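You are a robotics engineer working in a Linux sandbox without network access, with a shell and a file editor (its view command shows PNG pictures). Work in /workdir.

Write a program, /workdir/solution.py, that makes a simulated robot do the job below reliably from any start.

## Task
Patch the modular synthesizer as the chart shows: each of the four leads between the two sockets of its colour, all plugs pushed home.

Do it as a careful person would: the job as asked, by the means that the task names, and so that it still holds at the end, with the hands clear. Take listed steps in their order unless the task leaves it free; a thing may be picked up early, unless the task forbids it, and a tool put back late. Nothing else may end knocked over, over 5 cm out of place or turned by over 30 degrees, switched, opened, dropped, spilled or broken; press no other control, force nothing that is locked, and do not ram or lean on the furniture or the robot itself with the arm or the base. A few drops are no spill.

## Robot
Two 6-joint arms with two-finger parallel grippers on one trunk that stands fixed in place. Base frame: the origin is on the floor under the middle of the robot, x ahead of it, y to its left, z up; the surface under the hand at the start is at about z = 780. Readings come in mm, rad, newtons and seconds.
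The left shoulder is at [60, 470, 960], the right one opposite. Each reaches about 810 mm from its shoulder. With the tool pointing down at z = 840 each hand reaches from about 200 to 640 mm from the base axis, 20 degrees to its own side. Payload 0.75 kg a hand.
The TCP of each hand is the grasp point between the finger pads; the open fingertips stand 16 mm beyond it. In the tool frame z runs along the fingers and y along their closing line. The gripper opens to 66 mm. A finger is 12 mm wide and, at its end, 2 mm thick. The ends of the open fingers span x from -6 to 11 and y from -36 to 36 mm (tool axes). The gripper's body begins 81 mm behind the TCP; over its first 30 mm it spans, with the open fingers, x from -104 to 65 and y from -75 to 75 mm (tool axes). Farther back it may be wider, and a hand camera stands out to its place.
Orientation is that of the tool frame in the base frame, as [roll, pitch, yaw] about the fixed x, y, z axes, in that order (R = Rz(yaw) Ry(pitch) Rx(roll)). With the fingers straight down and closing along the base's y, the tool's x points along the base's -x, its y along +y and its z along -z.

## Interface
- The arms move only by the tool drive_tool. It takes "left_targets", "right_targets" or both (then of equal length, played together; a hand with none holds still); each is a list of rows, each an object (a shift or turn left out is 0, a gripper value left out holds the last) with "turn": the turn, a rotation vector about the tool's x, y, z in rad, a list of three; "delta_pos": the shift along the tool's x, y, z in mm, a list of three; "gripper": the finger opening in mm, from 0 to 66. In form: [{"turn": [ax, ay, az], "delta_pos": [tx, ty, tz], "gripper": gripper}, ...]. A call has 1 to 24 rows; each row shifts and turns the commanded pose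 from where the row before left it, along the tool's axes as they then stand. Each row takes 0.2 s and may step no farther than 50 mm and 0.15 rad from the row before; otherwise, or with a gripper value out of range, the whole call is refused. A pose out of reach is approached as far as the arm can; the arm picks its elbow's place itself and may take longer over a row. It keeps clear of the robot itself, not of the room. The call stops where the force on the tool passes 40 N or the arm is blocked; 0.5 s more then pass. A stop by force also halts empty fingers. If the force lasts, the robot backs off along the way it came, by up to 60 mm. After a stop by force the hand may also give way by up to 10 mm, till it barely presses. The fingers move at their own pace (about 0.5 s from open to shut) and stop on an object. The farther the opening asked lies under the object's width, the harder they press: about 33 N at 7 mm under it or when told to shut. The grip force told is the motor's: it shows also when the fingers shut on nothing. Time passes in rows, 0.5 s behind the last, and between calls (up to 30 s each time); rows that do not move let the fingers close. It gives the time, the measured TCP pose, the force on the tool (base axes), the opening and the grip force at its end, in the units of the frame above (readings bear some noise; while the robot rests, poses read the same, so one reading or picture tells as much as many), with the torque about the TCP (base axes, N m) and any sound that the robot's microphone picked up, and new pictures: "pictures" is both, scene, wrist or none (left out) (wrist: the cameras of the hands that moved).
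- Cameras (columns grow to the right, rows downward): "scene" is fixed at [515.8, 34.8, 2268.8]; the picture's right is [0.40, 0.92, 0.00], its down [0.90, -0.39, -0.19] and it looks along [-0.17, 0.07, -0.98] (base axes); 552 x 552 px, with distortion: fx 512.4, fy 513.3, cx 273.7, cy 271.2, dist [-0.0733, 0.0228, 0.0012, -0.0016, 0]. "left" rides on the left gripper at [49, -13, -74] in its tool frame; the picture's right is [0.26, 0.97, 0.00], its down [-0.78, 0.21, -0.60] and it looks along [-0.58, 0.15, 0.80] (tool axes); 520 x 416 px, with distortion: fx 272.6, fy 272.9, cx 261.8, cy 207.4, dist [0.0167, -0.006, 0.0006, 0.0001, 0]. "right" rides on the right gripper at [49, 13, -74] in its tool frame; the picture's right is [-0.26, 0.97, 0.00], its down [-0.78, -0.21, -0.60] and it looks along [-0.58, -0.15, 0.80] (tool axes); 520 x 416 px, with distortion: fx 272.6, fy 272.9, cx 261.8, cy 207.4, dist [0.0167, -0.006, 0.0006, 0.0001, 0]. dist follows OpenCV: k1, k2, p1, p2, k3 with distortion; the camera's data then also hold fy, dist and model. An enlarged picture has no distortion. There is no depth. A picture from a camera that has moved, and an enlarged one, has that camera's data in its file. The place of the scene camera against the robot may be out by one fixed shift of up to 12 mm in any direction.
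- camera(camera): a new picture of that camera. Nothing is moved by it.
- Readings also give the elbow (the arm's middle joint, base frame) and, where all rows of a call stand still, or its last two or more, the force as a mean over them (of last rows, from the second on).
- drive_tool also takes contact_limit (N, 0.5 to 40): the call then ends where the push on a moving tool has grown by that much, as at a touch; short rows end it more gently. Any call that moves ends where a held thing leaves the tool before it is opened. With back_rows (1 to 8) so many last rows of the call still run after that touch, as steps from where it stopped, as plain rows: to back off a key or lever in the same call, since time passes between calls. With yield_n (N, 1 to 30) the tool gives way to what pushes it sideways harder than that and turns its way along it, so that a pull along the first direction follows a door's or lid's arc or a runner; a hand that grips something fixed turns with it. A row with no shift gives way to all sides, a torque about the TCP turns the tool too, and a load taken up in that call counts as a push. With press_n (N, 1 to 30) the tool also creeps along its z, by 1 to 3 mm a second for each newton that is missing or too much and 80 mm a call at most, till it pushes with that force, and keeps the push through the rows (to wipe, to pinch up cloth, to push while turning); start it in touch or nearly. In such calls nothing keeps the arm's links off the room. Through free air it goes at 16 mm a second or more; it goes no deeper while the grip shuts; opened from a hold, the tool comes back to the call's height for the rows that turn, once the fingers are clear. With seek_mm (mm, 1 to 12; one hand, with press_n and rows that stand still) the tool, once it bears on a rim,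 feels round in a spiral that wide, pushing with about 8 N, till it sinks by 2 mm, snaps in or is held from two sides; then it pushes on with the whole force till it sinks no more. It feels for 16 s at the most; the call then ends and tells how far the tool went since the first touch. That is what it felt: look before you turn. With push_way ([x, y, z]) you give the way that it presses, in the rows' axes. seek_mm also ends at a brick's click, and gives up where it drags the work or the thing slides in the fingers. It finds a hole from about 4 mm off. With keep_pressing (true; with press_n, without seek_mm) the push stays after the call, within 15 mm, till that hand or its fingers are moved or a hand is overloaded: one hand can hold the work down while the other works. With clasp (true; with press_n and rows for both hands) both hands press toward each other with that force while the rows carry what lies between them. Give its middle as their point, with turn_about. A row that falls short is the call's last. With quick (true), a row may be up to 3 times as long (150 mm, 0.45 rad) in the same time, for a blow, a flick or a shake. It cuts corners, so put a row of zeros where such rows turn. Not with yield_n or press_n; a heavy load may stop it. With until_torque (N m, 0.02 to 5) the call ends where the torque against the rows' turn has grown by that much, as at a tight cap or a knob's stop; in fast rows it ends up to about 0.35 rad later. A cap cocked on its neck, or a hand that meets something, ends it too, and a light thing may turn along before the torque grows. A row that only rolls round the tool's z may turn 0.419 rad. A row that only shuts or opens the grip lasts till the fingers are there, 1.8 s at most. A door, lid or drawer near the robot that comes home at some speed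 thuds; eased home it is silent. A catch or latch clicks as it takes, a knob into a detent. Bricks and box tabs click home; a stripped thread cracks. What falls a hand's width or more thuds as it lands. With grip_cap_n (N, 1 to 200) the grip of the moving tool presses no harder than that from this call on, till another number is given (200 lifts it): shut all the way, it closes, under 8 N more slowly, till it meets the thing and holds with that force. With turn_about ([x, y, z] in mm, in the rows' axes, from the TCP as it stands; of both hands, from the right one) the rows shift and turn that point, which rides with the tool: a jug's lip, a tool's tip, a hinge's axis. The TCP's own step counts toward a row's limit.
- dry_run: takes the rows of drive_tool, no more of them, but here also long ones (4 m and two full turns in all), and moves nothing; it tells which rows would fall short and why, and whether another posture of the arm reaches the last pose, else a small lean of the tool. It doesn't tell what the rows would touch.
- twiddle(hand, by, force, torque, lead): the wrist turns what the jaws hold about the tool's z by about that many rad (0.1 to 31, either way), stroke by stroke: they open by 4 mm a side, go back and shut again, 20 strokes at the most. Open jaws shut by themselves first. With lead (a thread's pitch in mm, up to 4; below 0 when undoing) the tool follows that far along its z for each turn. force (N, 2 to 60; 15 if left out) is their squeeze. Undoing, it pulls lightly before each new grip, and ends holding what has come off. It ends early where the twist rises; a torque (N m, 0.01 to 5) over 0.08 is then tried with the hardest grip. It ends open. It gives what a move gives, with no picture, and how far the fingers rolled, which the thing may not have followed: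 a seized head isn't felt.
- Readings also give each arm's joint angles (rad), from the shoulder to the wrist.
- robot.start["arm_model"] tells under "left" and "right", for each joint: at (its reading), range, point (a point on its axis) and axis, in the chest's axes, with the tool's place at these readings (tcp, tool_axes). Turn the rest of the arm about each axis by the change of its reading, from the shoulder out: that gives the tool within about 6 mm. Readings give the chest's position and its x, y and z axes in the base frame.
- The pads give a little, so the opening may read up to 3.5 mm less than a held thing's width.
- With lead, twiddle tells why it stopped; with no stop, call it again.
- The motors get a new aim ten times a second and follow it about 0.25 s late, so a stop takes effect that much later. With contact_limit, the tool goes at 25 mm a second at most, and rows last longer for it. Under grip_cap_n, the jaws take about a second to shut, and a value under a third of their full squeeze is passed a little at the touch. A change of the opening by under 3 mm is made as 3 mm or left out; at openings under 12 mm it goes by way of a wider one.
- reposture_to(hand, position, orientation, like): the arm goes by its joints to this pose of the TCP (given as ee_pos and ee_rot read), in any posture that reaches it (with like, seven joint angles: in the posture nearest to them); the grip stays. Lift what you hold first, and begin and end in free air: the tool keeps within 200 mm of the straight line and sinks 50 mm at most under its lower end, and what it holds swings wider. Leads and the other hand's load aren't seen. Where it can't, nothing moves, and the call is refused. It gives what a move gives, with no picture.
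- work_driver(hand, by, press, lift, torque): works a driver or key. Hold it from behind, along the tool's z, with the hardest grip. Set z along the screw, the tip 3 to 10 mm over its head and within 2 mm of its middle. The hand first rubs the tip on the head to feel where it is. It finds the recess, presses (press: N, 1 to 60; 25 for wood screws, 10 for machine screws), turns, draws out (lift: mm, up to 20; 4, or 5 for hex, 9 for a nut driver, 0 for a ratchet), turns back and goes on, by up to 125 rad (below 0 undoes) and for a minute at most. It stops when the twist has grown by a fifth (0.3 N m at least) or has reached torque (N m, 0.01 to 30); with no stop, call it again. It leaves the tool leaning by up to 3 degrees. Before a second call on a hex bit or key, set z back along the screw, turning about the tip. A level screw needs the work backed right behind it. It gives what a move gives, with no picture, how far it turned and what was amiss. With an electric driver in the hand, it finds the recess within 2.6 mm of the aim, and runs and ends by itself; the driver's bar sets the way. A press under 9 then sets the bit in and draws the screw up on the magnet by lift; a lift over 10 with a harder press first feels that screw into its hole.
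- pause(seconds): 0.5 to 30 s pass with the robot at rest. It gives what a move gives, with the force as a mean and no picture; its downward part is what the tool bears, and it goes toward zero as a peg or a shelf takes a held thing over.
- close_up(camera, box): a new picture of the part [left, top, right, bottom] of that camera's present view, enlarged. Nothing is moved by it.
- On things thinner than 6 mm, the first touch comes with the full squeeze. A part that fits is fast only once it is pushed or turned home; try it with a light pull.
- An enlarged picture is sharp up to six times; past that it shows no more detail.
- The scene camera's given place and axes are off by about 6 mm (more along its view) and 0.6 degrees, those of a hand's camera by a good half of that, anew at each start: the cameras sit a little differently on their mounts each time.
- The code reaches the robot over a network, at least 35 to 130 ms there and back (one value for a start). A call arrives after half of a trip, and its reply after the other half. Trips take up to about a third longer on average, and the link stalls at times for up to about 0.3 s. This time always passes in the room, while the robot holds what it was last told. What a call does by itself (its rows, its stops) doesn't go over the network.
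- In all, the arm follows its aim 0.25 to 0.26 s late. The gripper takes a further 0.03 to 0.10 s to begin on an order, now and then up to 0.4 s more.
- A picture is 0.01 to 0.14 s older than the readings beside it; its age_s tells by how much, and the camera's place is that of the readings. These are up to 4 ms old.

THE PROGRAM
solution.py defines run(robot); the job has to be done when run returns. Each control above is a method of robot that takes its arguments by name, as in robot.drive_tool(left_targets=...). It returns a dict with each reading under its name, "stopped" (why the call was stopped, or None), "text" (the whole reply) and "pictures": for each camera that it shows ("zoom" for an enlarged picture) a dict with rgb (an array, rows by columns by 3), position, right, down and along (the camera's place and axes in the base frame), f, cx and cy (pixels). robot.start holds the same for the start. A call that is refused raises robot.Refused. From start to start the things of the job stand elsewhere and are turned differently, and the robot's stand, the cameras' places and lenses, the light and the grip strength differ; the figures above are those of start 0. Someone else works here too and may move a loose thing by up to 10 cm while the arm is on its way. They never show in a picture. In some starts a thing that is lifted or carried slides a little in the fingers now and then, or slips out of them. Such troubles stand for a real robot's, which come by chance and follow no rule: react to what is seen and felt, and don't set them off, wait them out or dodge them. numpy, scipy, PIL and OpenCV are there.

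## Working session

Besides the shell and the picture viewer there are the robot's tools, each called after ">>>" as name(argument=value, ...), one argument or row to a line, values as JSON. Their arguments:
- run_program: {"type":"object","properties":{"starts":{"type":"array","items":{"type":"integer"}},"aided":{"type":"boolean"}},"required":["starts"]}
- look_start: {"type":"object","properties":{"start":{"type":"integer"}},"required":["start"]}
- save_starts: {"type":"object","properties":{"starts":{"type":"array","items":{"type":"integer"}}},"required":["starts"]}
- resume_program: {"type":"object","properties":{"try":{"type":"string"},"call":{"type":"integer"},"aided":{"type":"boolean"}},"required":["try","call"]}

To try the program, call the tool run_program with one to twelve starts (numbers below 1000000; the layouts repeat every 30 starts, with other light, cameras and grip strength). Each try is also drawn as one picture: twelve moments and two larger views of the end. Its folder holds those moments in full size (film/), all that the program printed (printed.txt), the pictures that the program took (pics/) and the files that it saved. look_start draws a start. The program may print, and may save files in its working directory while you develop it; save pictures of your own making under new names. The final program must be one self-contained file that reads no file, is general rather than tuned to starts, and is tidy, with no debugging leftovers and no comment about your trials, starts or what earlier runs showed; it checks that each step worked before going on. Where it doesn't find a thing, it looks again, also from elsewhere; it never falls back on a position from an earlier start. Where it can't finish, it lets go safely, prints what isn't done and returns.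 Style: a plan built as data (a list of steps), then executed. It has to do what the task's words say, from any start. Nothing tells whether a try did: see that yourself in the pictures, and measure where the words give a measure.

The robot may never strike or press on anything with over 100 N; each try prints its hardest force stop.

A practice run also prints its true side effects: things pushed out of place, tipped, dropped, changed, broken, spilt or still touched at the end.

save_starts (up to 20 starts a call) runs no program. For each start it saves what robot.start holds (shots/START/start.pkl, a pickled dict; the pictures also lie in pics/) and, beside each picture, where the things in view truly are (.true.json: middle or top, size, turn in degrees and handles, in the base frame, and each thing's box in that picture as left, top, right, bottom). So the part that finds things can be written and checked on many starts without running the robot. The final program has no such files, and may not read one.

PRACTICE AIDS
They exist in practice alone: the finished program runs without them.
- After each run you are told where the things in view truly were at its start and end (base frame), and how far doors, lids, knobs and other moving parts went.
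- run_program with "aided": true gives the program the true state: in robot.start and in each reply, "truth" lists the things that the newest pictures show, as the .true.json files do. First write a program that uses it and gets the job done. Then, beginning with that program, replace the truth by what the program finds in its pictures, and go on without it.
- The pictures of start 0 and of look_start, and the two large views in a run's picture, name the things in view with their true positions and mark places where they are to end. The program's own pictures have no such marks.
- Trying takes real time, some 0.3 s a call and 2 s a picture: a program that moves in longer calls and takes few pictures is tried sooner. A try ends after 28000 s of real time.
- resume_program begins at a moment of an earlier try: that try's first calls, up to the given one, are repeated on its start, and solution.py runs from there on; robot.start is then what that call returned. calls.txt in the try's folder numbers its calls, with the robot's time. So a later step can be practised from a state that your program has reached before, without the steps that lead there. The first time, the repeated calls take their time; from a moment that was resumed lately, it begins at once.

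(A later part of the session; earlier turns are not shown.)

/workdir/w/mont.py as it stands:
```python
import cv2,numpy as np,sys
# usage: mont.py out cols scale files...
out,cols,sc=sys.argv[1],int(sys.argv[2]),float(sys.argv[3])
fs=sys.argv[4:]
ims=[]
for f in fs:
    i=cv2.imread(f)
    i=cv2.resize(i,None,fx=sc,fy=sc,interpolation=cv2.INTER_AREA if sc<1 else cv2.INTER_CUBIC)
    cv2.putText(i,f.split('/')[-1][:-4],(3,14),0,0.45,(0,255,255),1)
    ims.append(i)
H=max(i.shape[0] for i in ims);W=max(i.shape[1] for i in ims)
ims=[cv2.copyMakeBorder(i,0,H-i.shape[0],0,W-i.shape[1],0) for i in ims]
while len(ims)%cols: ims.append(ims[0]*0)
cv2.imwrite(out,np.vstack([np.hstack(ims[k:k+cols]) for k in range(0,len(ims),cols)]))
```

```bash
cd /workdir; ls runs/027_start0; grep -v -E "locate" runs/027_start0/log.txt | cut -c1-220 | head -220
```

```text
after_envelope_out.png
after_filter_in.png
after_filter_out.png
after_filter_sweep.png
after_oscillator_out.png
after_output_in.png
after_output_level.png
after_wobble_sine.png
calls.txt
film
film.png
fits
log.txt
pics
printed.txt
solution.py
[[-3.05 -1.82  0.03 -3.05 -1.83 -3.05]
 [ 3.05  1.22  3.11  3.05  2.2   3.05]]
STEP yellow output in
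  fit 1 yellow uvz [269.31 -87.29 -43.99] way [-0.96  0.28  0.01] moved [-0.03 -0.94  0.16] 5.3 deg [65 68 71]
  fit 2 yellow uvz [ 256.73 -129.44  -44.03] way [-0.96  0.29  0.01] moved [ 0.16 -0.69  1.08] 8.5 deg [67 67 71]
  grasp of 25 cost 4.0 twist -10 right plug [True, False] held [-0.79  0.    0.62] [ 4.67  0.   16.36] appr [-0.17  0.05 -0.98] pick [ 0.39  0.27  2.48  1.43  0.65 -2.29] room 1.0 ins az -36 [ 1.27  0.77  1.24 -0.88  1.5
  fit 3 yellow uvz [269.63 -86.76 -44.85] way [-0.96  0.28  0.01] moved [ 0.55 -0.3  -0.85] 0.1 deg [66 66 36 68]
   edge F1 miss [-0.01 -0.24  1.23] z 789.0 rot [ 0.74  2.05 -4.61] F [-2.1 -0.9  1.3]  
  took [ 4.95  0.   17.25] [-0.79 -0.    0.61] planned [ 4.67  0.   16.36] open 9.2
  feel [ 5.56 13.54  6.31  2.42  0.3   5.18] sag [-0.11 -8.03  4.36  1.32 -1.77  2.79]
TROUBLE the other hand has no view of the socket ['insert', 'watch']
STEP yellow output in
  fit 4 yellow uvz [ 249.49 -118.57  -44.12] way [-0.94  0.35  0.01] moved [0.56 0.96 1.38] 0.7 deg [66 69 71]
  fit 5 yellow uvz [270.89 -84.94 -41.53] way [-0.98  0.01 -0.22] moved [ 0.21 -0.43  0.04] 2.4 deg [66 69 68]
  grasp of 200 cost 0.9 twist -13 right plug [False, True] held [-0.71  0.    0.71] [ 3.1  0.  13.7] appr [-0.16 -0.22 -0.96] pick [ 0.41  0.3   2.33  0.98  0.72 -2.03] room 1.5 ins az -48 [ 1.21  0.84  1.05 -0.72  1.67 
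  fit 6 yellow uvz [270.93 -84.47 -41.8 ] way [-0.98  0.01 -0.21] moved [ 0.47 -0.02 -0.27] 0.2 deg [65 35 43 64]
   edge F1 miss [-2.08 -0.7  -0.16] z 787.3 rot [-1.49 10.6   1.1 ] F [-1.4 -1.1  1. ]  
   edge F1 miss [-1.75  0.57 -0.28] z 787.2 rot [-1.82  4.68  7.36] F [-0.5 -0.2 -1.1]  
   edge F1 miss [0.43 0.86 0.27] z 787.7 rot [ 4.72 -1.5   0.56] F [ 2.1  1.  -1.2]  
  took [ 3.24  0.   13.1 ] [-0.71 -0.    0.71] planned [ 3.1  0.  13.7] open 9.4
  feel [ 4.57 16.68 10.56  1.34 -3.71  5.78] sag [ -0.24 -13.55  14.52   0.9   -5.89   4.32]
TROUBLE the other hand has no view of the socket ['insert', 'watch']
STEP yellow filter out
  fit 7 yellow uvz [ 233.13 -126.02  -44.17] way [-0.95  0.31  0.01] moved [ 0.03 -0.3   1.28] 3.0 deg [69 66 71]
  fit 8 yellow uvz [272.97 -81.15 -43.29] way [-0.99 -0.13 -0.1 ] moved [-0.03  0.04 -0.56] 0.8 deg [65 71 66]
  grasp of 200 cost 1.6 twist -20 right plug [False, True] held [0.71 0.   0.71] [ 2.4  0.  13.7] appr [ 0.02 -0.09 -1.  ] pick [0.33 0.34 2.37 1.17 0.75 0.61] room 1.5 ins az -12 [ 1.33  0.77  1.16 -0.86  1.3   1.76]
  fit 9 yellow uvz [273.31 -80.81 -44.02] way [-0.99 -0.12 -0.11] moved [ 0.35 -0.31 -0.73] 0.7 deg [46 35 38 71]
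   edge F1 miss [-1.22  0.51  1.02] z 783.2 rot [-0.92  6.65 -0.28] F [-0.8 -1.8  1.7]  
   edge F1 miss [-0.96  0.69 -0.1 ] z 782.1 rot [-2.75  5.39  5.09] F [-0.9 -1.2  0.4]  
  took [ 2.26  0.   12.7 ] [0.71 0.   0.71] planned [ 2.4  0.  13.7] open 9.2
  feel [ 4.97 11.5   1.72  1.55  3.23  3.91] sag [ -0.98 -14.6   13.45   1.27  -9.31   5.48]
  fit 10 yellow uvz [ 15.13 -26.19  46.39] way [ 0.03 -0.03 -1.  ] moved [-0.51  0.2   2.33] 2.5 deg [30 15]
  held [ 0.98  0.08 10.67] [ 0.73 -0.03  0.68]
  fit 11 yellow uvz [ 15.49 -25.35  37.62] way [ 0.   -0.02 -1.  ] moved [-0.09 -0.   -0.22] 0.9 deg [35 15]
  held [ 1.2   0.05 10.76] [ 0.73 -0.05  0.68]
   edge F0 miss [0.11 0.74 2.36] z 840.5 rot [1.69 1.98 0.22] F [0.7 0.8 0.5]  
   edge F0 miss [0.99 1.15 0.42] z 838.4 rot [ 3.46 -2.46  0.97] F [0.6 0.3 0.6]  
   edge F0 miss [0.47 0.64 1.1 ] z 837.0 rot [ 0.84 -1.95 -0.09] F [ 0.1 -0.8  1.3]  
   edge F0 miss [0.61 0.34 1.41] z 835.9 rot [ 1.88 -3.19 -0.76] F [0.4 1.2 1. ]  
   edge F0 miss [ 0.51 -0.33 -1.19] z 832.2 rot [ 1.83 -3.23 -1.12] F [0.7 0.4 1.3]  
   edge F0 miss [ 0.45 -0.71  0.9 ] z 830.6 rot [ 0.05 -1.87 -3.41] F [-0.4 -2.4  1.3]  
   edge F2 miss [ 0.62 -0.2   2.41] z 830.5 rot [ 1.09 -6.13 -4.21] F [-1.6 -1.9  5.7]  
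   edge F2 miss [ 0.56 -0.21  2.5 ] z 830.5 rot [ 0.9  -7.11 -3.24] F [-0.8 -1.4  6.8]  
   edge F2 miss [ 0.36 -0.21  2.4 ] z 830.4 rot [ 0.89 -7.11 -3.26] F [-0.6 -3.7  6.1]  
   edge F2 miss [ 0.36 -0.21  2.5 ] z 830.4 rot [ 0.89 -7.11 -3.26] F [-2.1 -0.6  7.4]  
   edge F2 miss [ 0.37 -0.2   2.5 ] z 830.4 rot [ 0.99 -7.15 -0.31] F [-1.3 -0.5  7.9]  
   edge F2 miss [ 0.47 -0.11  2.5 ] z 830.4 rot [ 0.37 -7.03 -0.02] F [-2.5 -5.4  5.9]  
   edge F2 miss [ 0.39 -0.09  2.49] z 830.4 rot [ 0.76 -5.07 -0.99] F [-1.4 -5.1  6.5]  
   edge F2 miss [ 0.39 -0.09  2.5 ] z 830.4 rot [ 0.76 -5.07 -0.99] F [-1.6 -3.   6.7]  
   edge F2 miss [ 0.39 -0.09  2.5 ] z 830.4 rot [ 0.76 -5.07 -0.99] F [-1.1 -2.9  7.8]  
   edge F2 miss [ 0.49 -0.09  2.5 ] z 830.4 rot [ 0.76 -5.07 -0.98] F [-1.6 -2.7  7.6]  
TROUBLE the pin does not find the socket ['insert']
STEP yellow filter out
  fit 12 yellow uvz [ 214.36 -136.11  -45.67] way [-0.96  0.28  0.  ] moved [ 0.1  -0.87  0.94] 8.9 deg [69 68 71]
  NO GRASP
TROUBLE the yellow plug lies awkwardly []
STEP red filter in
  fit 13 red uvz [-242.97  -65.43  -43.98] way [0.9  0.43 0.02] moved [-0.01  0.26  0.02] 8.2 deg [56 65 64]
  fit 14 red uvz [-261.8   -25.89  -44.05] way [0.9  0.43 0.01] moved [ 0.33 -0.21 -0.05] 5.4 deg [69 69 68]
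  grasp of 45 cost 3.3 twist 3 left plug [False, True] held [-0.71  0.    0.71] [ 4.52  0.   15.12] appr [-0.15 -0.09 -0.98] pick [ 0.16  0.3   2.6   1.83  0.7  -2.52] room 0.8 ins az 36 [ 1.26  0.83  1.07 -0.73  1.54 -1
  fit 15 red uvz [-261.82  -25.84  -44.3 ] way [0.9  0.43 0.02] moved [ 0.05  0.03 -0.25] 0.4 deg [68 43 68 59]
   edge F1 miss [-0.3   0.46  1.4 ] z 789.2 rot [-1.1   0.78  0.84] F [-1.8  0.7  2.7]  
   edge F1 miss [0.17 0.11 1.29] z 789.1 rot [-4.88 -5.69 -0.95] F [-5.   4.2  9.4]  
  took [ 4.59 -0.   14.52] [-0.7   0.    0.71] planned [ 4.52  0.   15.12] open 9.2
  feel [ 6.64 17.06 10.64  1.65  0.93  4.44] sag [  0.03 -14.5   12.16   3.9   -8.34   3.34]
  fit 16 red uvz [-14.95 -12.28  42.5 ] way [ 0.01  0.01 -1.  ] moved [ 0.12  0.21 -0.83] 1.0 deg [47 13]
  held [ 4.16 -0.1  15.26] [-0.7   0.02  0.72]
  fit 17 red uvz [-13.37 -11.1   37.55] way [-0.01 -0.02 -1.  ] moved [-0.23  0.18 -0.06] 1.4 deg [45 15]
  held [ 4.07 -0.38 15.25] [-0.7  -0.01  0.71]
   edge F0 miss [-0.03  0.51 -0.86] z 837.2 rot [ 7.22 14.57  4.31] F [ 2.5 -6.8 -1. ]  
   edge F0 miss [-0.1  -0.68  1.04] z 835.7 rot [ 1.28  6.91 -0.8 ] F [ 2.9 -5.5 -1.4]  
   edge F0 miss [ 0.25  1.08 -0.29] z 832.9 rot [ 6.32  1.87 -6.2 ] F [ 1.3 -3.6  0.4]  
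   edge F0 miss [0.67 0.14 1.7 ] z 832.1 rot [ 4.66  0.49 -4.28] F [-1.9  5.1  0.5]  
   edge F0 miss [-0.02  0.32 -0.36] z 829.3 rot [ 1.56  3.07 -3.12] F [ 0.5 -1.8  1.1]  
   edge F2 miss [-0.26  0.64  0.93] z 827.7 rot [ 2.84  1.49 -3.16] F [-2.   2.5  3.6]  
   edge F4 miss [-0.2   0.37  0.83] z 826.1 rot [ 6.31  1.8  -1.35] F [-1.4  5.9  5. ]  
   edge F5 miss [-0.31  0.38  0.9 ] z 826.0 rot [5.18 0.88 3.25] F [ 1.8 -3.7  5. ]  
   edge F7 miss [-0.29  0.24 -1.43] z 823.5 rot [ 3.39  1.91 -1.55] F [ 2.  -4.2  3. ]  
   edge F9 miss [-0.17  0.61 -0.43] z 822.1 rot [-1.21  0.61  3.17] F [ 1.7 -0.9  9.4]  
   edge F11 miss [-0.1   0.61 -4.42] z 816.7 rot [10.77 -3.74 -1.55] F [-0.1  2.9 10.9] SNAP 
   edge F11 miss [-0.14  0.52  0.99] z 816.7 rot [ 1.37 -2.54  1.05] F [ 1.6 -5.2 10.4]  
  fit 18 red uvz [-13.97 -12.07  13.52] way [-0.    0.01 -1.  ] moved [-0.07 -0.03  0.02] 0.4 deg [70]
HOME? [-0.07 -0.03  0.02] [70.35091295396496]
STEP red oscillator out
  fit 19 red uvz [-143.15   46.14  -52.19] way [-0.16 -0.06 -0.98] moved [ 0.32 -1.98 -0.22] 5.8 deg [24]
  fit 20 red uvz [-151.64   25.31  -43.7 ] way [0.26 0.73 0.64] moved [ 1.54  0.72 -0.07] 4.7 deg [25]
  fit 21 red uvz [-160.03    4.27  -51.48] way [ 0.12  0.33 -0.94] moved [-0.73  0.35  0.11] 2.9 deg [11]
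  fit 22 red uvz [-143.15   46.14  -52.19] way [-0.16 -0.06 -0.98] moved [ 0.32 -1.98 -0.22] 5.8 deg [24]
  fit 23 red uvz [-151.64   25.31  -43.7 ] way [0.26 0.73 0.64] moved [ 1.54  0.72 -0.07] 4.7 deg [25]
  fit 24 red uvz [-160.03    4.27  -51.48] way [ 0.12  0.33 -0.94] moved [-0.73  0.35  0.11] 2.9 deg [11]
  fit 25 red uvz [-132.03   54.29   47.17] way [-0.66 -0.27  0.7 ] moved [ 0.93 -0.86 -0.16] 2.5 deg [16  0]
  fit 26 red uvz [-143.44   32.85   32.08] way [0.27 0.81 0.53] moved [ 1.33  1.13 -1.19] 5.9 deg [23 21]
  fit 27 red uvz [-149.55   10.98   22.31] way [0.48 0.67 0.57] moved [-1.42 -1.44 -0.48] 14.8 deg [17 15]
  fit 28 red uvz [-197.66  -52.11  -31.63] way [-0.52 -0.65 -0.55] moved [-0.27  0.28 -2.63] 11.5 deg [60 18]
  fit 29 red uvz [-144.55   43.38  -42.  ] way [-0.07 -0.12  0.99] moved [-1.22 -0.02  0.09] 6.7 deg [13]
  fit 30 red uvz [-150.7    25.82  -44.66] way [0.13 0.22 0.97] moved [ 1.32  0.13 -0.11] 2.8 deg [7]
  fit 31 red uvz [-158.43    9.32  -51.39] way [0.19 0.29 0.94] moved [0.43 1.16 0.08] 6.8 deg [16]
  fit 32 red uvz [-159.21    9.51  -49.67] way [ 0.11 -0.06  0.99] moved [ 3.59  1.31 -0.23] 13.2 deg [26]
  fit 33 red uvz [-160.03    1.15  -43.08] way [0.36 0.49 0.79] moved [-1.54 -0.32  0.13] 3.9 deg [12]
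  fit 34 red uvz [-144.55   43.38  -42.  ] way [-0.07 -0.12  0.99] moved [-1.22 -0.02  0.09] 6.7 deg [13]
  fit 35 red uvz [-150.7    25.82  -44.66] way [0.13 0.22 0.97] moved [ 1.32  0.13 -0.11] 2.8 deg [7]
  fit 36 red uvz [-158.43    9.32  -51.39] way [0.19 0.29 0.94] moved [0.43 1.16 0.08] 6.8 deg [16]
  fit 37 red uvz [-159.21    9.51  -49.67] way [ 0.11 -0.06  0.99] moved [ 3.59  1.31 -0.23] 13.2 deg [26]
  fit 38 red uvz [-160.03    1.15  -43.08] way [0.36 0.49 0.79] moved [-1.54 -0.32  0.13] 3.9 deg [12]
  fit 39 red uvz [-144.55   43.38  -42.  ] way [-0.07 -0.12  0.99] moved [-1.22 -0.02  0.09] 6.7 deg [13]
  fit 40 red uvz [-150.7    25.82  -44.66] way [0.13 0.22 0.97] moved [ 1.32  0.13 -0.11] 2.8 deg [7]
  fit 41 red uvz [-158.43    9.32  -51.39] way [0.19 0.29 0.94] moved [0.43 1.16 0.08] 6.8 deg [16]
  fit 42 red uvz [-159.21    9.51  -49.67] way [ 0.11 -0.06  0.99] moved [ 3.59  1.31 -0.23] 13.2 deg [26]
  fit 43 red uvz [-160.03    1.15  -43.08] way [0.36 0.49 0.79] moved [-1.54 -0.32  0.13] 3.9 deg [12]
TROUBLE no loose red plug is to be seen ['find_plugs']
STEP red oscillator out
  fit 44 red uvz [-143.99   45.82  -44.59] way [-0.17 -0.33 -0.93] moved [-0.54 -0.18  0.02] 6.1 deg [9]
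  fit 45 red uvz [-152.52   24.57  -51.82] way [ 0.07  0.52 -0.85] moved [ 2.9   0.35 -0.23] 9.0 deg [25]
  fit 46 red uvz [-159.27    8.84  -51.82] way [0.16 0.24 0.96] moved [0.9  1.5  0.07] 4.5 deg [26]
  fit 47 red uvz [-143.99   45.82  -44.59] way [-0.17 -0.33 -0.93] moved [-0.54 -0.18  0.02] 6.1 deg [9]
  fit 48 red uvz [-152.52   24.57  -51.82] way [ 0.07  0.52 -0.85] moved [ 2.9   0.35 -0.23] 9.0 deg [25]
  fit 49 red uvz [-159.27    8.84  -51.82] way [0.16 0.24 0.96] moved [0.9  1.5  0.07] 4.5 deg [26]
  fit 50 red uvz [-143.99   45.82  -44.59] way [-0.17 -0.33 -0.93] moved [-0.54 -0.18  0.02] 6.1 deg [9]
  fit 51 red uvz [-152.52   24.57  -51.82] way [ 0.07  0.52 -0.85] moved [ 2.9   0.35 -0.23] 9.0 deg [25]
  fit 52 red uvz [-159.27    8.84  -51.82] way [0.16 0.24 0.96] moved [0.9  1.5  0.07] 4.5 deg [26]
  fit 53 red uvz [-119.92   54.3   -52.14] way [-0.13  0.1   0.99] moved [ 1.85 -0.18 -0.15] 7.7 deg [26]
  fit 54 red uvz [-150.27   22.97  -51.71] way [ 0.04 -0.26  0.97] moved [-0.84 -1.37 -0.06] 7.7 deg [15]
  fit 55 red uvz [-155.28   16.15  -44.19] way [-0.41 -0.73 -0.54] moved [0.58 1.32 0.08] 3.4 deg [19]
  fit 56 red uvz [-157.91    5.64  -46.89] way [0.21 0.21 0.96] moved [-0.65  0.37  0.11] 5.5 deg [14]
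  fit 57 red uvz [-119.92   54.3   -52.14] way [-0.13  0.1   0.99] moved [ 1.85 -0.18 -0.15] 7.7 deg [26]
  fit 58 red uvz [-150.27   22.97  -51.71] way [ 0.04 -0.26  0.97] moved [-0.84 -1.37 -0.06] 7.7 deg [15]
  fit 59 red uvz [-155.28   16.15  -44.19] way [-0.41 -0.73 -0.54] moved [0.58 1.32 0.08] 3.4 deg [19]
  fit 60 red uvz [-157.91    5.64  -46.89] way [0.21 0.21 0.96] moved [-0.65  0.37  0.11] 5.5 deg [14]
  fit 61 red uvz [-119.92   54.3   -52.14] way [-0.13  0.1   0.99] moved [ 1.85 -0.18 -0.15] 7.7 deg [26]
  fit 62 red uvz [-150.27   22.97  -51.71] way [ 0.04 -0.26  0.97] moved [-0.84 -1.37 -0.06] 7.7 deg [15]
  fit 63 red uvz [-155.28   16.15  -44.19] way [-0.41 -0.73 -0.54] moved [0.58 1.32 0.08] 3.4 deg [19]
  fit 64 red uvz [-157.91    5.64  -46.89] way [0.21 0.21 0.96] moved [-0.65  0.37  0.11] 5.5 deg [14]
TROUBLE no loose red plug is to be seen ['find_plugs']
STEP green wobble sine
  fit 65 green uvz [-229.92   31.54  -43.58] way [ 1.   -0.05  0.  ] moved [ 0.12 -0.79  0.42] 8.8 deg [65 67 70]
  fit 66 green uvz [-227.93   75.52  -43.73] way [ 1.   -0.05  0.01] moved [ 0.06 -0.3   0.27] 8.3 deg [69 68 70]
  grasp of 180 cost 2.7 twist -104 left plug [True, False] held [-0.79  0.    0.62] [ 3.74  0.   15.18] appr [ 0. -0. -1.] pick [ 0.24  0.4   2.18  1.13  0.71 -2.2 ] room 2.2 ins az -120 [0.41 0.44 1.87 1.   1.2  0.95]
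  fit 67 green uvz [-230.     32.14  -43.75] way [ 1.   -0.04 -0.  ] moved [ 0.59  0.11 -0.17] 0.3 deg [65 45 35 66]
   edge F1 miss [0.13 0.37 1.26] z 788.7 rot [-0.07  1.14  3.61] F [-0.6  0.7  1.4]  
  took [ 3.89 -0.   15.42] [-0.79  0.    0.62] planned [ 3.74  0.   15.18] open 9.2
  feel [ 7.24 11.7   8.85  2.31  1.65  3.45] sag [-2.12 -3.28  3.54 -3.8  -1.87 -3.76]
  fit 68 green uvz [-130.59  -14.68   41.33] way [ 0.01 -0.   -1.  ] moved [ 0.11 -1.02 -0.15] 0.9 deg [52 13]
  held [ 4.28 -0.61 16.16] [-0.78 -0.01  0.62]
  fit 69 green uvz [-131.53  -11.66   36.25] way [-0. -0. -1.] moved [-0.42  0.02  0.17] 0.7 deg [56 13]
  held [ 4.54 -0.24 16.21] [-0.78 -0.    0.62]
   edge F0 miss [-0.6   0.83  0.06] z 836.8 rot [ 1.92  3.9  -1.04] F [ 0.  -0.6  1.3]  
   edge F0 miss [0.01 0.04 1.85] z 836.2 rot [-3.29  0.09 -2.  ] F [1.4 1.  1.4]  
   edge F0 miss [-0.39  0.33  0.58] z 834.2 rot [-2.42 -2.44 -0.66] F [ 0.3 -0.5  0.8]  
   edge F0 miss [0.48 0.23 0.38] z 832.1 rot [-0.4  -2.72  3.54] F [-3.2  1.1  0.3]  
   edge F0 miss [0.63 0.42 0.48] z 830.1 rot [ 2.43 -1.28  3.41] F [-3.1  1.9  1.2]  
   edge F2 miss [0.42 0.25 0.6 ] z 828.2 rot [ 3.52 -1.12  2.63] F [-0.4 -0.3  2. ]  
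   edge F4 miss [ 0.35 -0.07  0.84] z 826.5 rot [-0.04 -3.66 -0.68] F [1.5 0.3 6.5]  
   edge F5 miss [ 0.41 -0.09  0.52] z 826.1 rot [-0.16 -1.53  0.97] F [1.1 1.4 6.7]  
   edge F7 miss [ 0.25  0.14 -1.9 ] z 823.2 rot [1.96 0.91 3.06] F [ 2.  -2.2  5.9]  
   edge F9 miss [ 0.17  0.01 -0.73] z 821.4 rot [1.   6.16 2.57] F [ 0.2 -0.1 11.5]  
   edge F11 miss [ 0.2  -0.05  0.63] z 821.1 rot [-3.29  1.91  1.62] F [ 2.4  0.7 13.3]  
   edge F13 miss [0.26 0.1  0.96] z 821.0 rot [-2.   -0.06  1.19] F [ 0.8  0.9 12.9]  
   edge F15 miss [ 0.29  0.18 -3.26] z 816.8 rot [4.57 2.41 1.94] F [ 2.   0.5 16.5] SNAP 
   edge F15 miss [0.41 0.13 0.92] z 816.7 rot [3.1  1.69 1.5 ] F [ 2.8 -0.3 20.4]  
  fit 70 green uvz [-131.97  -12.04   13.47] way [-0.  0. -1.] moved [-0.04 -0.03 -0.03] 0.3 deg [56]
HOME? [-0.04 -0.03 -0.03] [56.308043003288454]
STEP green filter sweep
  fit 71 green uvz [-147.75  -41.41  -42.7 ] way [-0.14 -0.44  0.89] moved [ 0.45 -0.25 -0.09] 1.4 deg [14]
  fit 72 green uvz [-202.63   35.19  -40.21] way [-0.19  0.94 -0.27] moved [-0.58 -0.06  0.44] 11.7 deg [60 58 67]
  grasp of 44 cost 5.6 twist -94 left plug [True] held [0.71 0.   0.71] [ 0.98  0.   15.12] appr [-0.1  -0.54 -0.83] pick [ 0.76  0.31  2.39 -2.17  0.3   0.31] room 0.8 ins az -24 [ 1.24  0.36  1.92 -1.14  0.6   1.78]
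  fit 73 green uvz [-202.8    35.54  -42.3 ] way [-0.2   0.97 -0.17] moved [ 0.34  0.19 -2.09] 5.7 deg [17 57 29 11]
TROUBLE the green plug is no longer where it was ['take']
STEP green filter sweep
  fit 74 green uvz [-148.48  -41.13  -49.31] way [-0.05 -0.27  0.96] moved [-0.78 -0.13  0.09] 4.0 deg [16]
  fit 75 green uvz [-157.47  -52.68  -49.26] way [-0.25 -0.34 -0.9 ] moved [0.54 2.   0.13] 7.9 deg [15]
  fit 76 green uvz [-148.48  -41.13  -49.31] way [-0.05 -0.27  0.96] moved [-0.78 -0.13  0.09] 4.0 deg [16]
  fit 77 green uvz [-157.47  -52.68  -49.26] way [-0.25 -0.34 -0.9 ] moved [0.54 2.   0.13] 7.9 deg [15]
  fit 78 green uvz [-202.32   51.48  -41.6 ] way [-0.11  0.98 -0.17] moved [ 1.85  0.35 -0.6 ] 4.0 deg [61 61 64]
  NO GRASP
TROUBLE the green plug lies awkwardly []
STEP blue output level
  fit 79 blue uvz [238.52  14.79 -44.7 ] way [-1.   -0.07  0.  ] moved [-0.07  0.67 -0.7 ] 7.1 deg [66 70 68]
  fit 80 blue uvz [235.66  58.71 -44.46] way [-1.   -0.07  0.01] moved [-0.01  0.39 -0.46] 6.6 deg [67 70 67]
  grasp of 200 cost 1.1 twist 9 right plug [True, False] held [-0.71  0.    0.71] [ 4.52  0.   15.12] appr [ 0.  0. -1.] pick [ 0.33  0.53  2.01  1.14  0.86 -2.36] room 1.6 ins az -48 [ 1.24  0.71  1.3  -0.71  1.59 -0.96
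  fit 81 blue uvz [238.51  14.97 -44.71] way [-1.   -0.07 -0.01] moved [ 0.18  0.02 -0.01] 0.6 deg [64 35 39 60]
   edge F1 miss [-1.1   1.11  0.12] z 787.5 rot [-1.42  0.37  1.96] F [-1.1 -1.3  2.2]  
   edge F1 miss [-0.43  1.43 -0.27] z 787.1 rot [-1.08 -1.13  6.58] F [-2.1  0.   1.2]  
   edge F1 miss [-0.03  1.27 -0.59] z 786.8 rot [-1.12 -1.69 -1.17] F [ 2.5  1.3 -1.9]  
  took [ 4.78  0.   14.09] [-0.71  0.    0.71] planned [ 4.52  0.   15.12] open 9.2
  feel [ 3.07 11.8   4.5   0.9  -0.08  0.21] sag [  2.32 -11.47  15.11   5.43  -7.43   1.59]
  fit 82 blue uvz [132.62 -39.73  45.07] way [-0.05 -0.03 -1.  ] moved [-0.4   0.15  2.12] 3.2 deg [33 15]
  held [ 6.01  0.19 12.32] [-0.74 -0.01  0.67]
  fit 83 blue uvz [132.87 -38.55  37.95] way [-0.   -0.02 -1.  ] moved [-0.31 -0.11 -0.18] 0.8 deg [32 17]
  held [ 5.8   0.49 12.36] [-0.75  0.    0.66]
   edge F0 miss [0.33 0.52 0.93] z 839.4 rot [ 4.28  5.98 -2.83] F [0.  0.3 1.5]  
   edge F0 miss [ 0.13 -0.04  0.08] z 837.0 rot [ 1.22 -2.44  1.38] F [-0.3 -0.7  0.3]  
   edge F0 miss [ 0.09 -0.68  1.13] z 835.6 rot [-2.48 -1.6  -0.48] F [-0.9 -3.1  0.4]  
   edge F0 miss [0.19 0.84 1.46] z 834.6 rot [ 4.56 -4.46  0.73] F [0.7 0.4 0.8]  
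   edge F0 miss [-1.09 -0.16  0.3 ] z 832.4 rot [ 1.72  2.6  -2.75] F [ 0.1 -2.2  0.1]  
   edge F0 miss [-0.37 -0.25  0.53] z 830.4 rot [-0.57  2.05 -2.36] F [-0.1 -1.5  1. ]  
   edge F2 miss [-0.16  0.13  1.7 ] z 829.6 rot [-6.6  -7.56  4.6 ] F [-0.9 -1.4  5.4]  
   edge F2 miss [-0.11  0.08  2.52] z 829.6 rot [-8.04 -8.96  4.62] F [-1.8 -1.5  6.9]  
   edge F2 miss [-0.11  0.08  2.5 ] z 829.6 rot [-8.04 -8.96  4.62] F [-1.  -1.2  4.8]  
   edge F2 miss [-0.17  0.12  2.48] z 829.6 rot [-6.63 -7.54  3.62] F [-2.5 -1.2  5.2]  
   edge F2 miss [-0.17  0.12  2.5 ] z 829.6 rot [-6.63 -7.54  3.62] F [-0.3 -1.5  5. ]  
   edge F2 miss [-0.17  0.12  2.5 ] z 829.6 rot [-6.63 -7.54  3.62] F [-1.4  0.   6.5]  
   edge F2 miss [-0.18  0.12  2.5 ] z 829.6 rot [-6.65 -7.52  2.63] F [-1.3 -0.5  6.2]  
   edge F2 miss [-0.18  0.12  2.5 ] z 829.6 rot [-6.65 -7.52  2.63] F [-0.7  1.6  6.4]  
   edge F2 miss [-0.18  0.12  2.5 ] z 829.6 rot [-6.65 -7.52  2.63] F [-0.8  1.9  5.9]  
   edge F2 miss [-0.18  0.12  2.5 ] z 829.6 rot [-6.65 -7.52  2.63] F [-1.2  2.3  5.8]  
TROUBLE the pin does not find the socket ['insert']
STEP blue output level
  fit 84 blue uvz [212.6   56.8  -44.36] way [-0.99 -0.15  0.  ] moved [-0.04  0.75 -0.36] 3.4 deg [67 70 70]
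  fit 85 blue uvz [235.25  15.51 -44.05] way [-1.   -0.1  -0.01] moved [-0.05  0.94 -0.05] 5.0 deg [66 70 71]
  grasp of 200 cost 1.1 twist 9 right plug [False, True] held [-0.71  0.    0.71] [ 4.52  0.   15.12] appr [ 0.   -0.01 -1.  ] pick [ 0.34  0.53  1.99  1.11  0.87 -2.33] room 1.5 ins az -48 [ 1.24  0.7   1.3  -0.71  1.59
  fit 86 blue uvz [235.33  15.7  -44.58] way [-1.  -0.1  0. ] moved [ 0.19 -0.07 -0.53] 0.7 deg [67 69 40 61]
   edge F1 miss [-0.15  0.31  1.29] z 788.8 rot [ 0.63 -6.82  3.15] F [0.3 0.1 0.7]  
  took [ 4.91  0.   15.28] [-0.71 -0.    0.71] planned [ 4.52  0.   15.12] open 9.0
  feel [ 3.99 12.67  3.33  3.8   0.98  4.53] sag [  2.13 -16.01  20.     5.4   -8.53   5.57]
TROUBLE the other hand has no view of the socket ['insert', 'watch']
STEP blue envelope out
  fit 87 blue uvz [208.59  54.87 -44.41] way [-0.98 -0.19 -0.  ] moved [-0.17  1.   -0.41] 2.4 deg [67 70 70]
  fit 88 blue uvz [233.82  14.21 -44.16] way [-0.99 -0.11 -0.01] moved [0.13 0.71 1.34] 4.8 deg [64 70 71]
  grasp of 200 cost 1.7 twist -1 right plug [False, True] held [0.79 0.   0.62] [ 1.76  0.   15.18] appr [ 0.   -0.01 -1.  ] pick [0.38 0.51 1.98 0.96 0.8  0.96] room 1.6 ins az -36 [ 1.33  0.83  1.11 -0.86  1.63  2.05]
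  fit 89 blue uvz [233.91  14.44 -44.3 ] way [-0.99 -0.11  0.  ] moved [ 0.24 -0.08 -0.14] 0.8 deg [63 69 39 69]
```

```bash
cd /workdir; grep -v -E "locate" runs/027_start0/log.txt | cut -c1-220 | sed -n '221,300p'; python w/mont.py w/m0.png 2 1.3 runs/027_start0/fits/010.png runs/027_start0/fits/011.png runs/027_start0/fits/082.png runs/027_start0/fits/083.png runs/027_start0/fits/016.png runs/027_start0/fits/069.png
```

```text
   edge F1 miss [ 0.44 -0.2   0.37] z 783.8 rot [-2.02  2.6  -3.55] F [-0.3  0.1  0.7]  
  took [ 2.07 -0.   15.05] [ 0.79 -0.    0.62] planned [ 1.76  0.   15.18] open 9.0
  feel [ 4.29 18.   10.93  3.93 -1.19  4.19] sag [  2.71 -18.2   19.28   4.66  -4.87   6.58]
  fit 90 blue uvz [ 75.33 -37.02  48.2 ] way [ 0.02 -0.   -1.  ] moved [ 0.74 -0.6   2.11] 1.1 deg [47 21]
  held [-0.18 -0.05 14.5 ] [ 0.78 -0.02  0.62]
  fit 91 blue uvz [ 73.79 -38.88  34.79] way [ 0.02 -0.   -1.  ] moved [ 0.16  0.11 -0.28] 0.3 deg [49 24]
  held [ 0.    0.13 14.72] [ 0.78 -0.02  0.63]
   edge F0 miss [-0.2   1.13  1.97] z 837.3 rot [3.65 1.16 6.85] F [ 1.   5.1 -1.1]  
   edge F0 miss [-0.06  2.22  1.99] z 836.8 rot [ 9.68 -0.59  0.87] F [-1.  -4.   0.7]  
   edge F0 miss [-0.2   0.58  0.54] z 834.8 rot [ 1.84 -0.09 -0.05] F [1.1 0.7 1.7]  
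   edge F0 miss [-0.19  0.57  0.41] z 832.7 rot [ 1.88 -0.14  1.75] F [ 0.  -0.1  0.7]  
   edge F0 miss [-0.13  0.51  1.4 ] z 831.6 rot [0.4  0.86 1.35] F [-0.2 -0.1  1.6]  
   edge F0 miss [-0.07 -0.19  0.2 ] z 829.3 rot [ 1.92  0.99 -0.35] F [-0.4  1.6  1.5]  
   edge F2 miss [-0.03 -0.18  2.53] z 829.3 rot [-0.37 -2.3   0.66] F [-2.6 -5.9  5.6]  
   edge F2 miss [-0.02 -0.08  2.5 ] z 829.3 rot [-0.37 -2.3   0.68] F [-3.  -6.3  5.9]  
   edge F2 miss [-1.   -0.02  0.29] z 827.1 rot [-1.2   1.86 -1.36] F [-1.5 -4.1  3.3]  
   edge F4 miss [-1.11 -0.16 -1.69] z 822.9 rot [0.98 0.31 8.2 ] F [-0.2  3.5  4.8]  
   edge F5 miss [-0.74  0.12  0.13] z 822.1 rot [-1.78 -1.45  5.7 ] F [-1.7 -3.6  8.5]  
   edge F7 miss [-0.77 -0.07  0.31] z 821.4 rot [ 3.02 -4.79 -1.39] F [-1.7 -0.7 10.2]  
   edge F9 miss [-0.81 -0.22  0.5 ] z 820.9 rot [ 2.   -4.1  -2.96] F [-1.1 -0.3 13.6]  
   edge F11 miss [-0.84 -0.11 -3.5 ] z 816.4 rot [-0.29 -0.14  0.1 ] F [-1.8  1.2 13.2] SNAP 
   edge F11 miss [-0.68  0.03  0.92] z 816.3 rot [-1.48 -1.75 -1.83] F [-3.2 -5.  17.7]  
  fit 92 blue uvz [ 73.3  -39.79  13.64] way [-0.01 -0.01 -1.  ] moved [ 0.23 -0.28  0.14] 0.5 deg [67]
HOME? [ 0.23 -0.28  0.14] [67.2857509585261]
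```

View /workdir/w/m0.png

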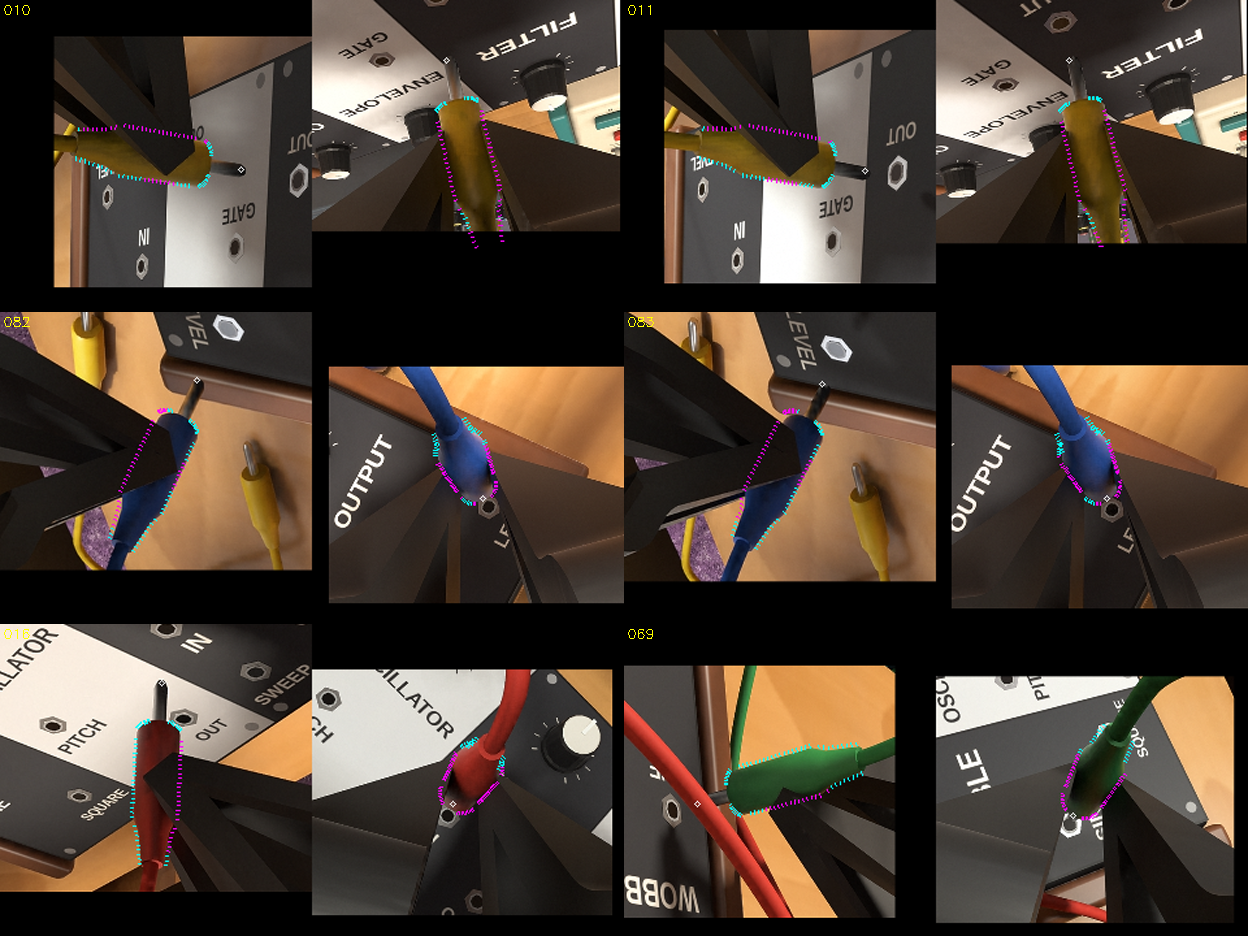

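```bash
cd /workdir; python w/mont.py w/m0.png 2 1.1 runs/027_start0/after_filter_in.png runs/027_start0/after_wobble_sine.png runs/027_start0/after_filter_sweep.png runs/027_start0/after_envelope_out.png; python w/mont.py w/m1.png 1 1.2 runs/027_start0/fits/028.png runs/027_start0/fits/072.png runs/027_start0/fits/073.png
```

```text
(no output)
```

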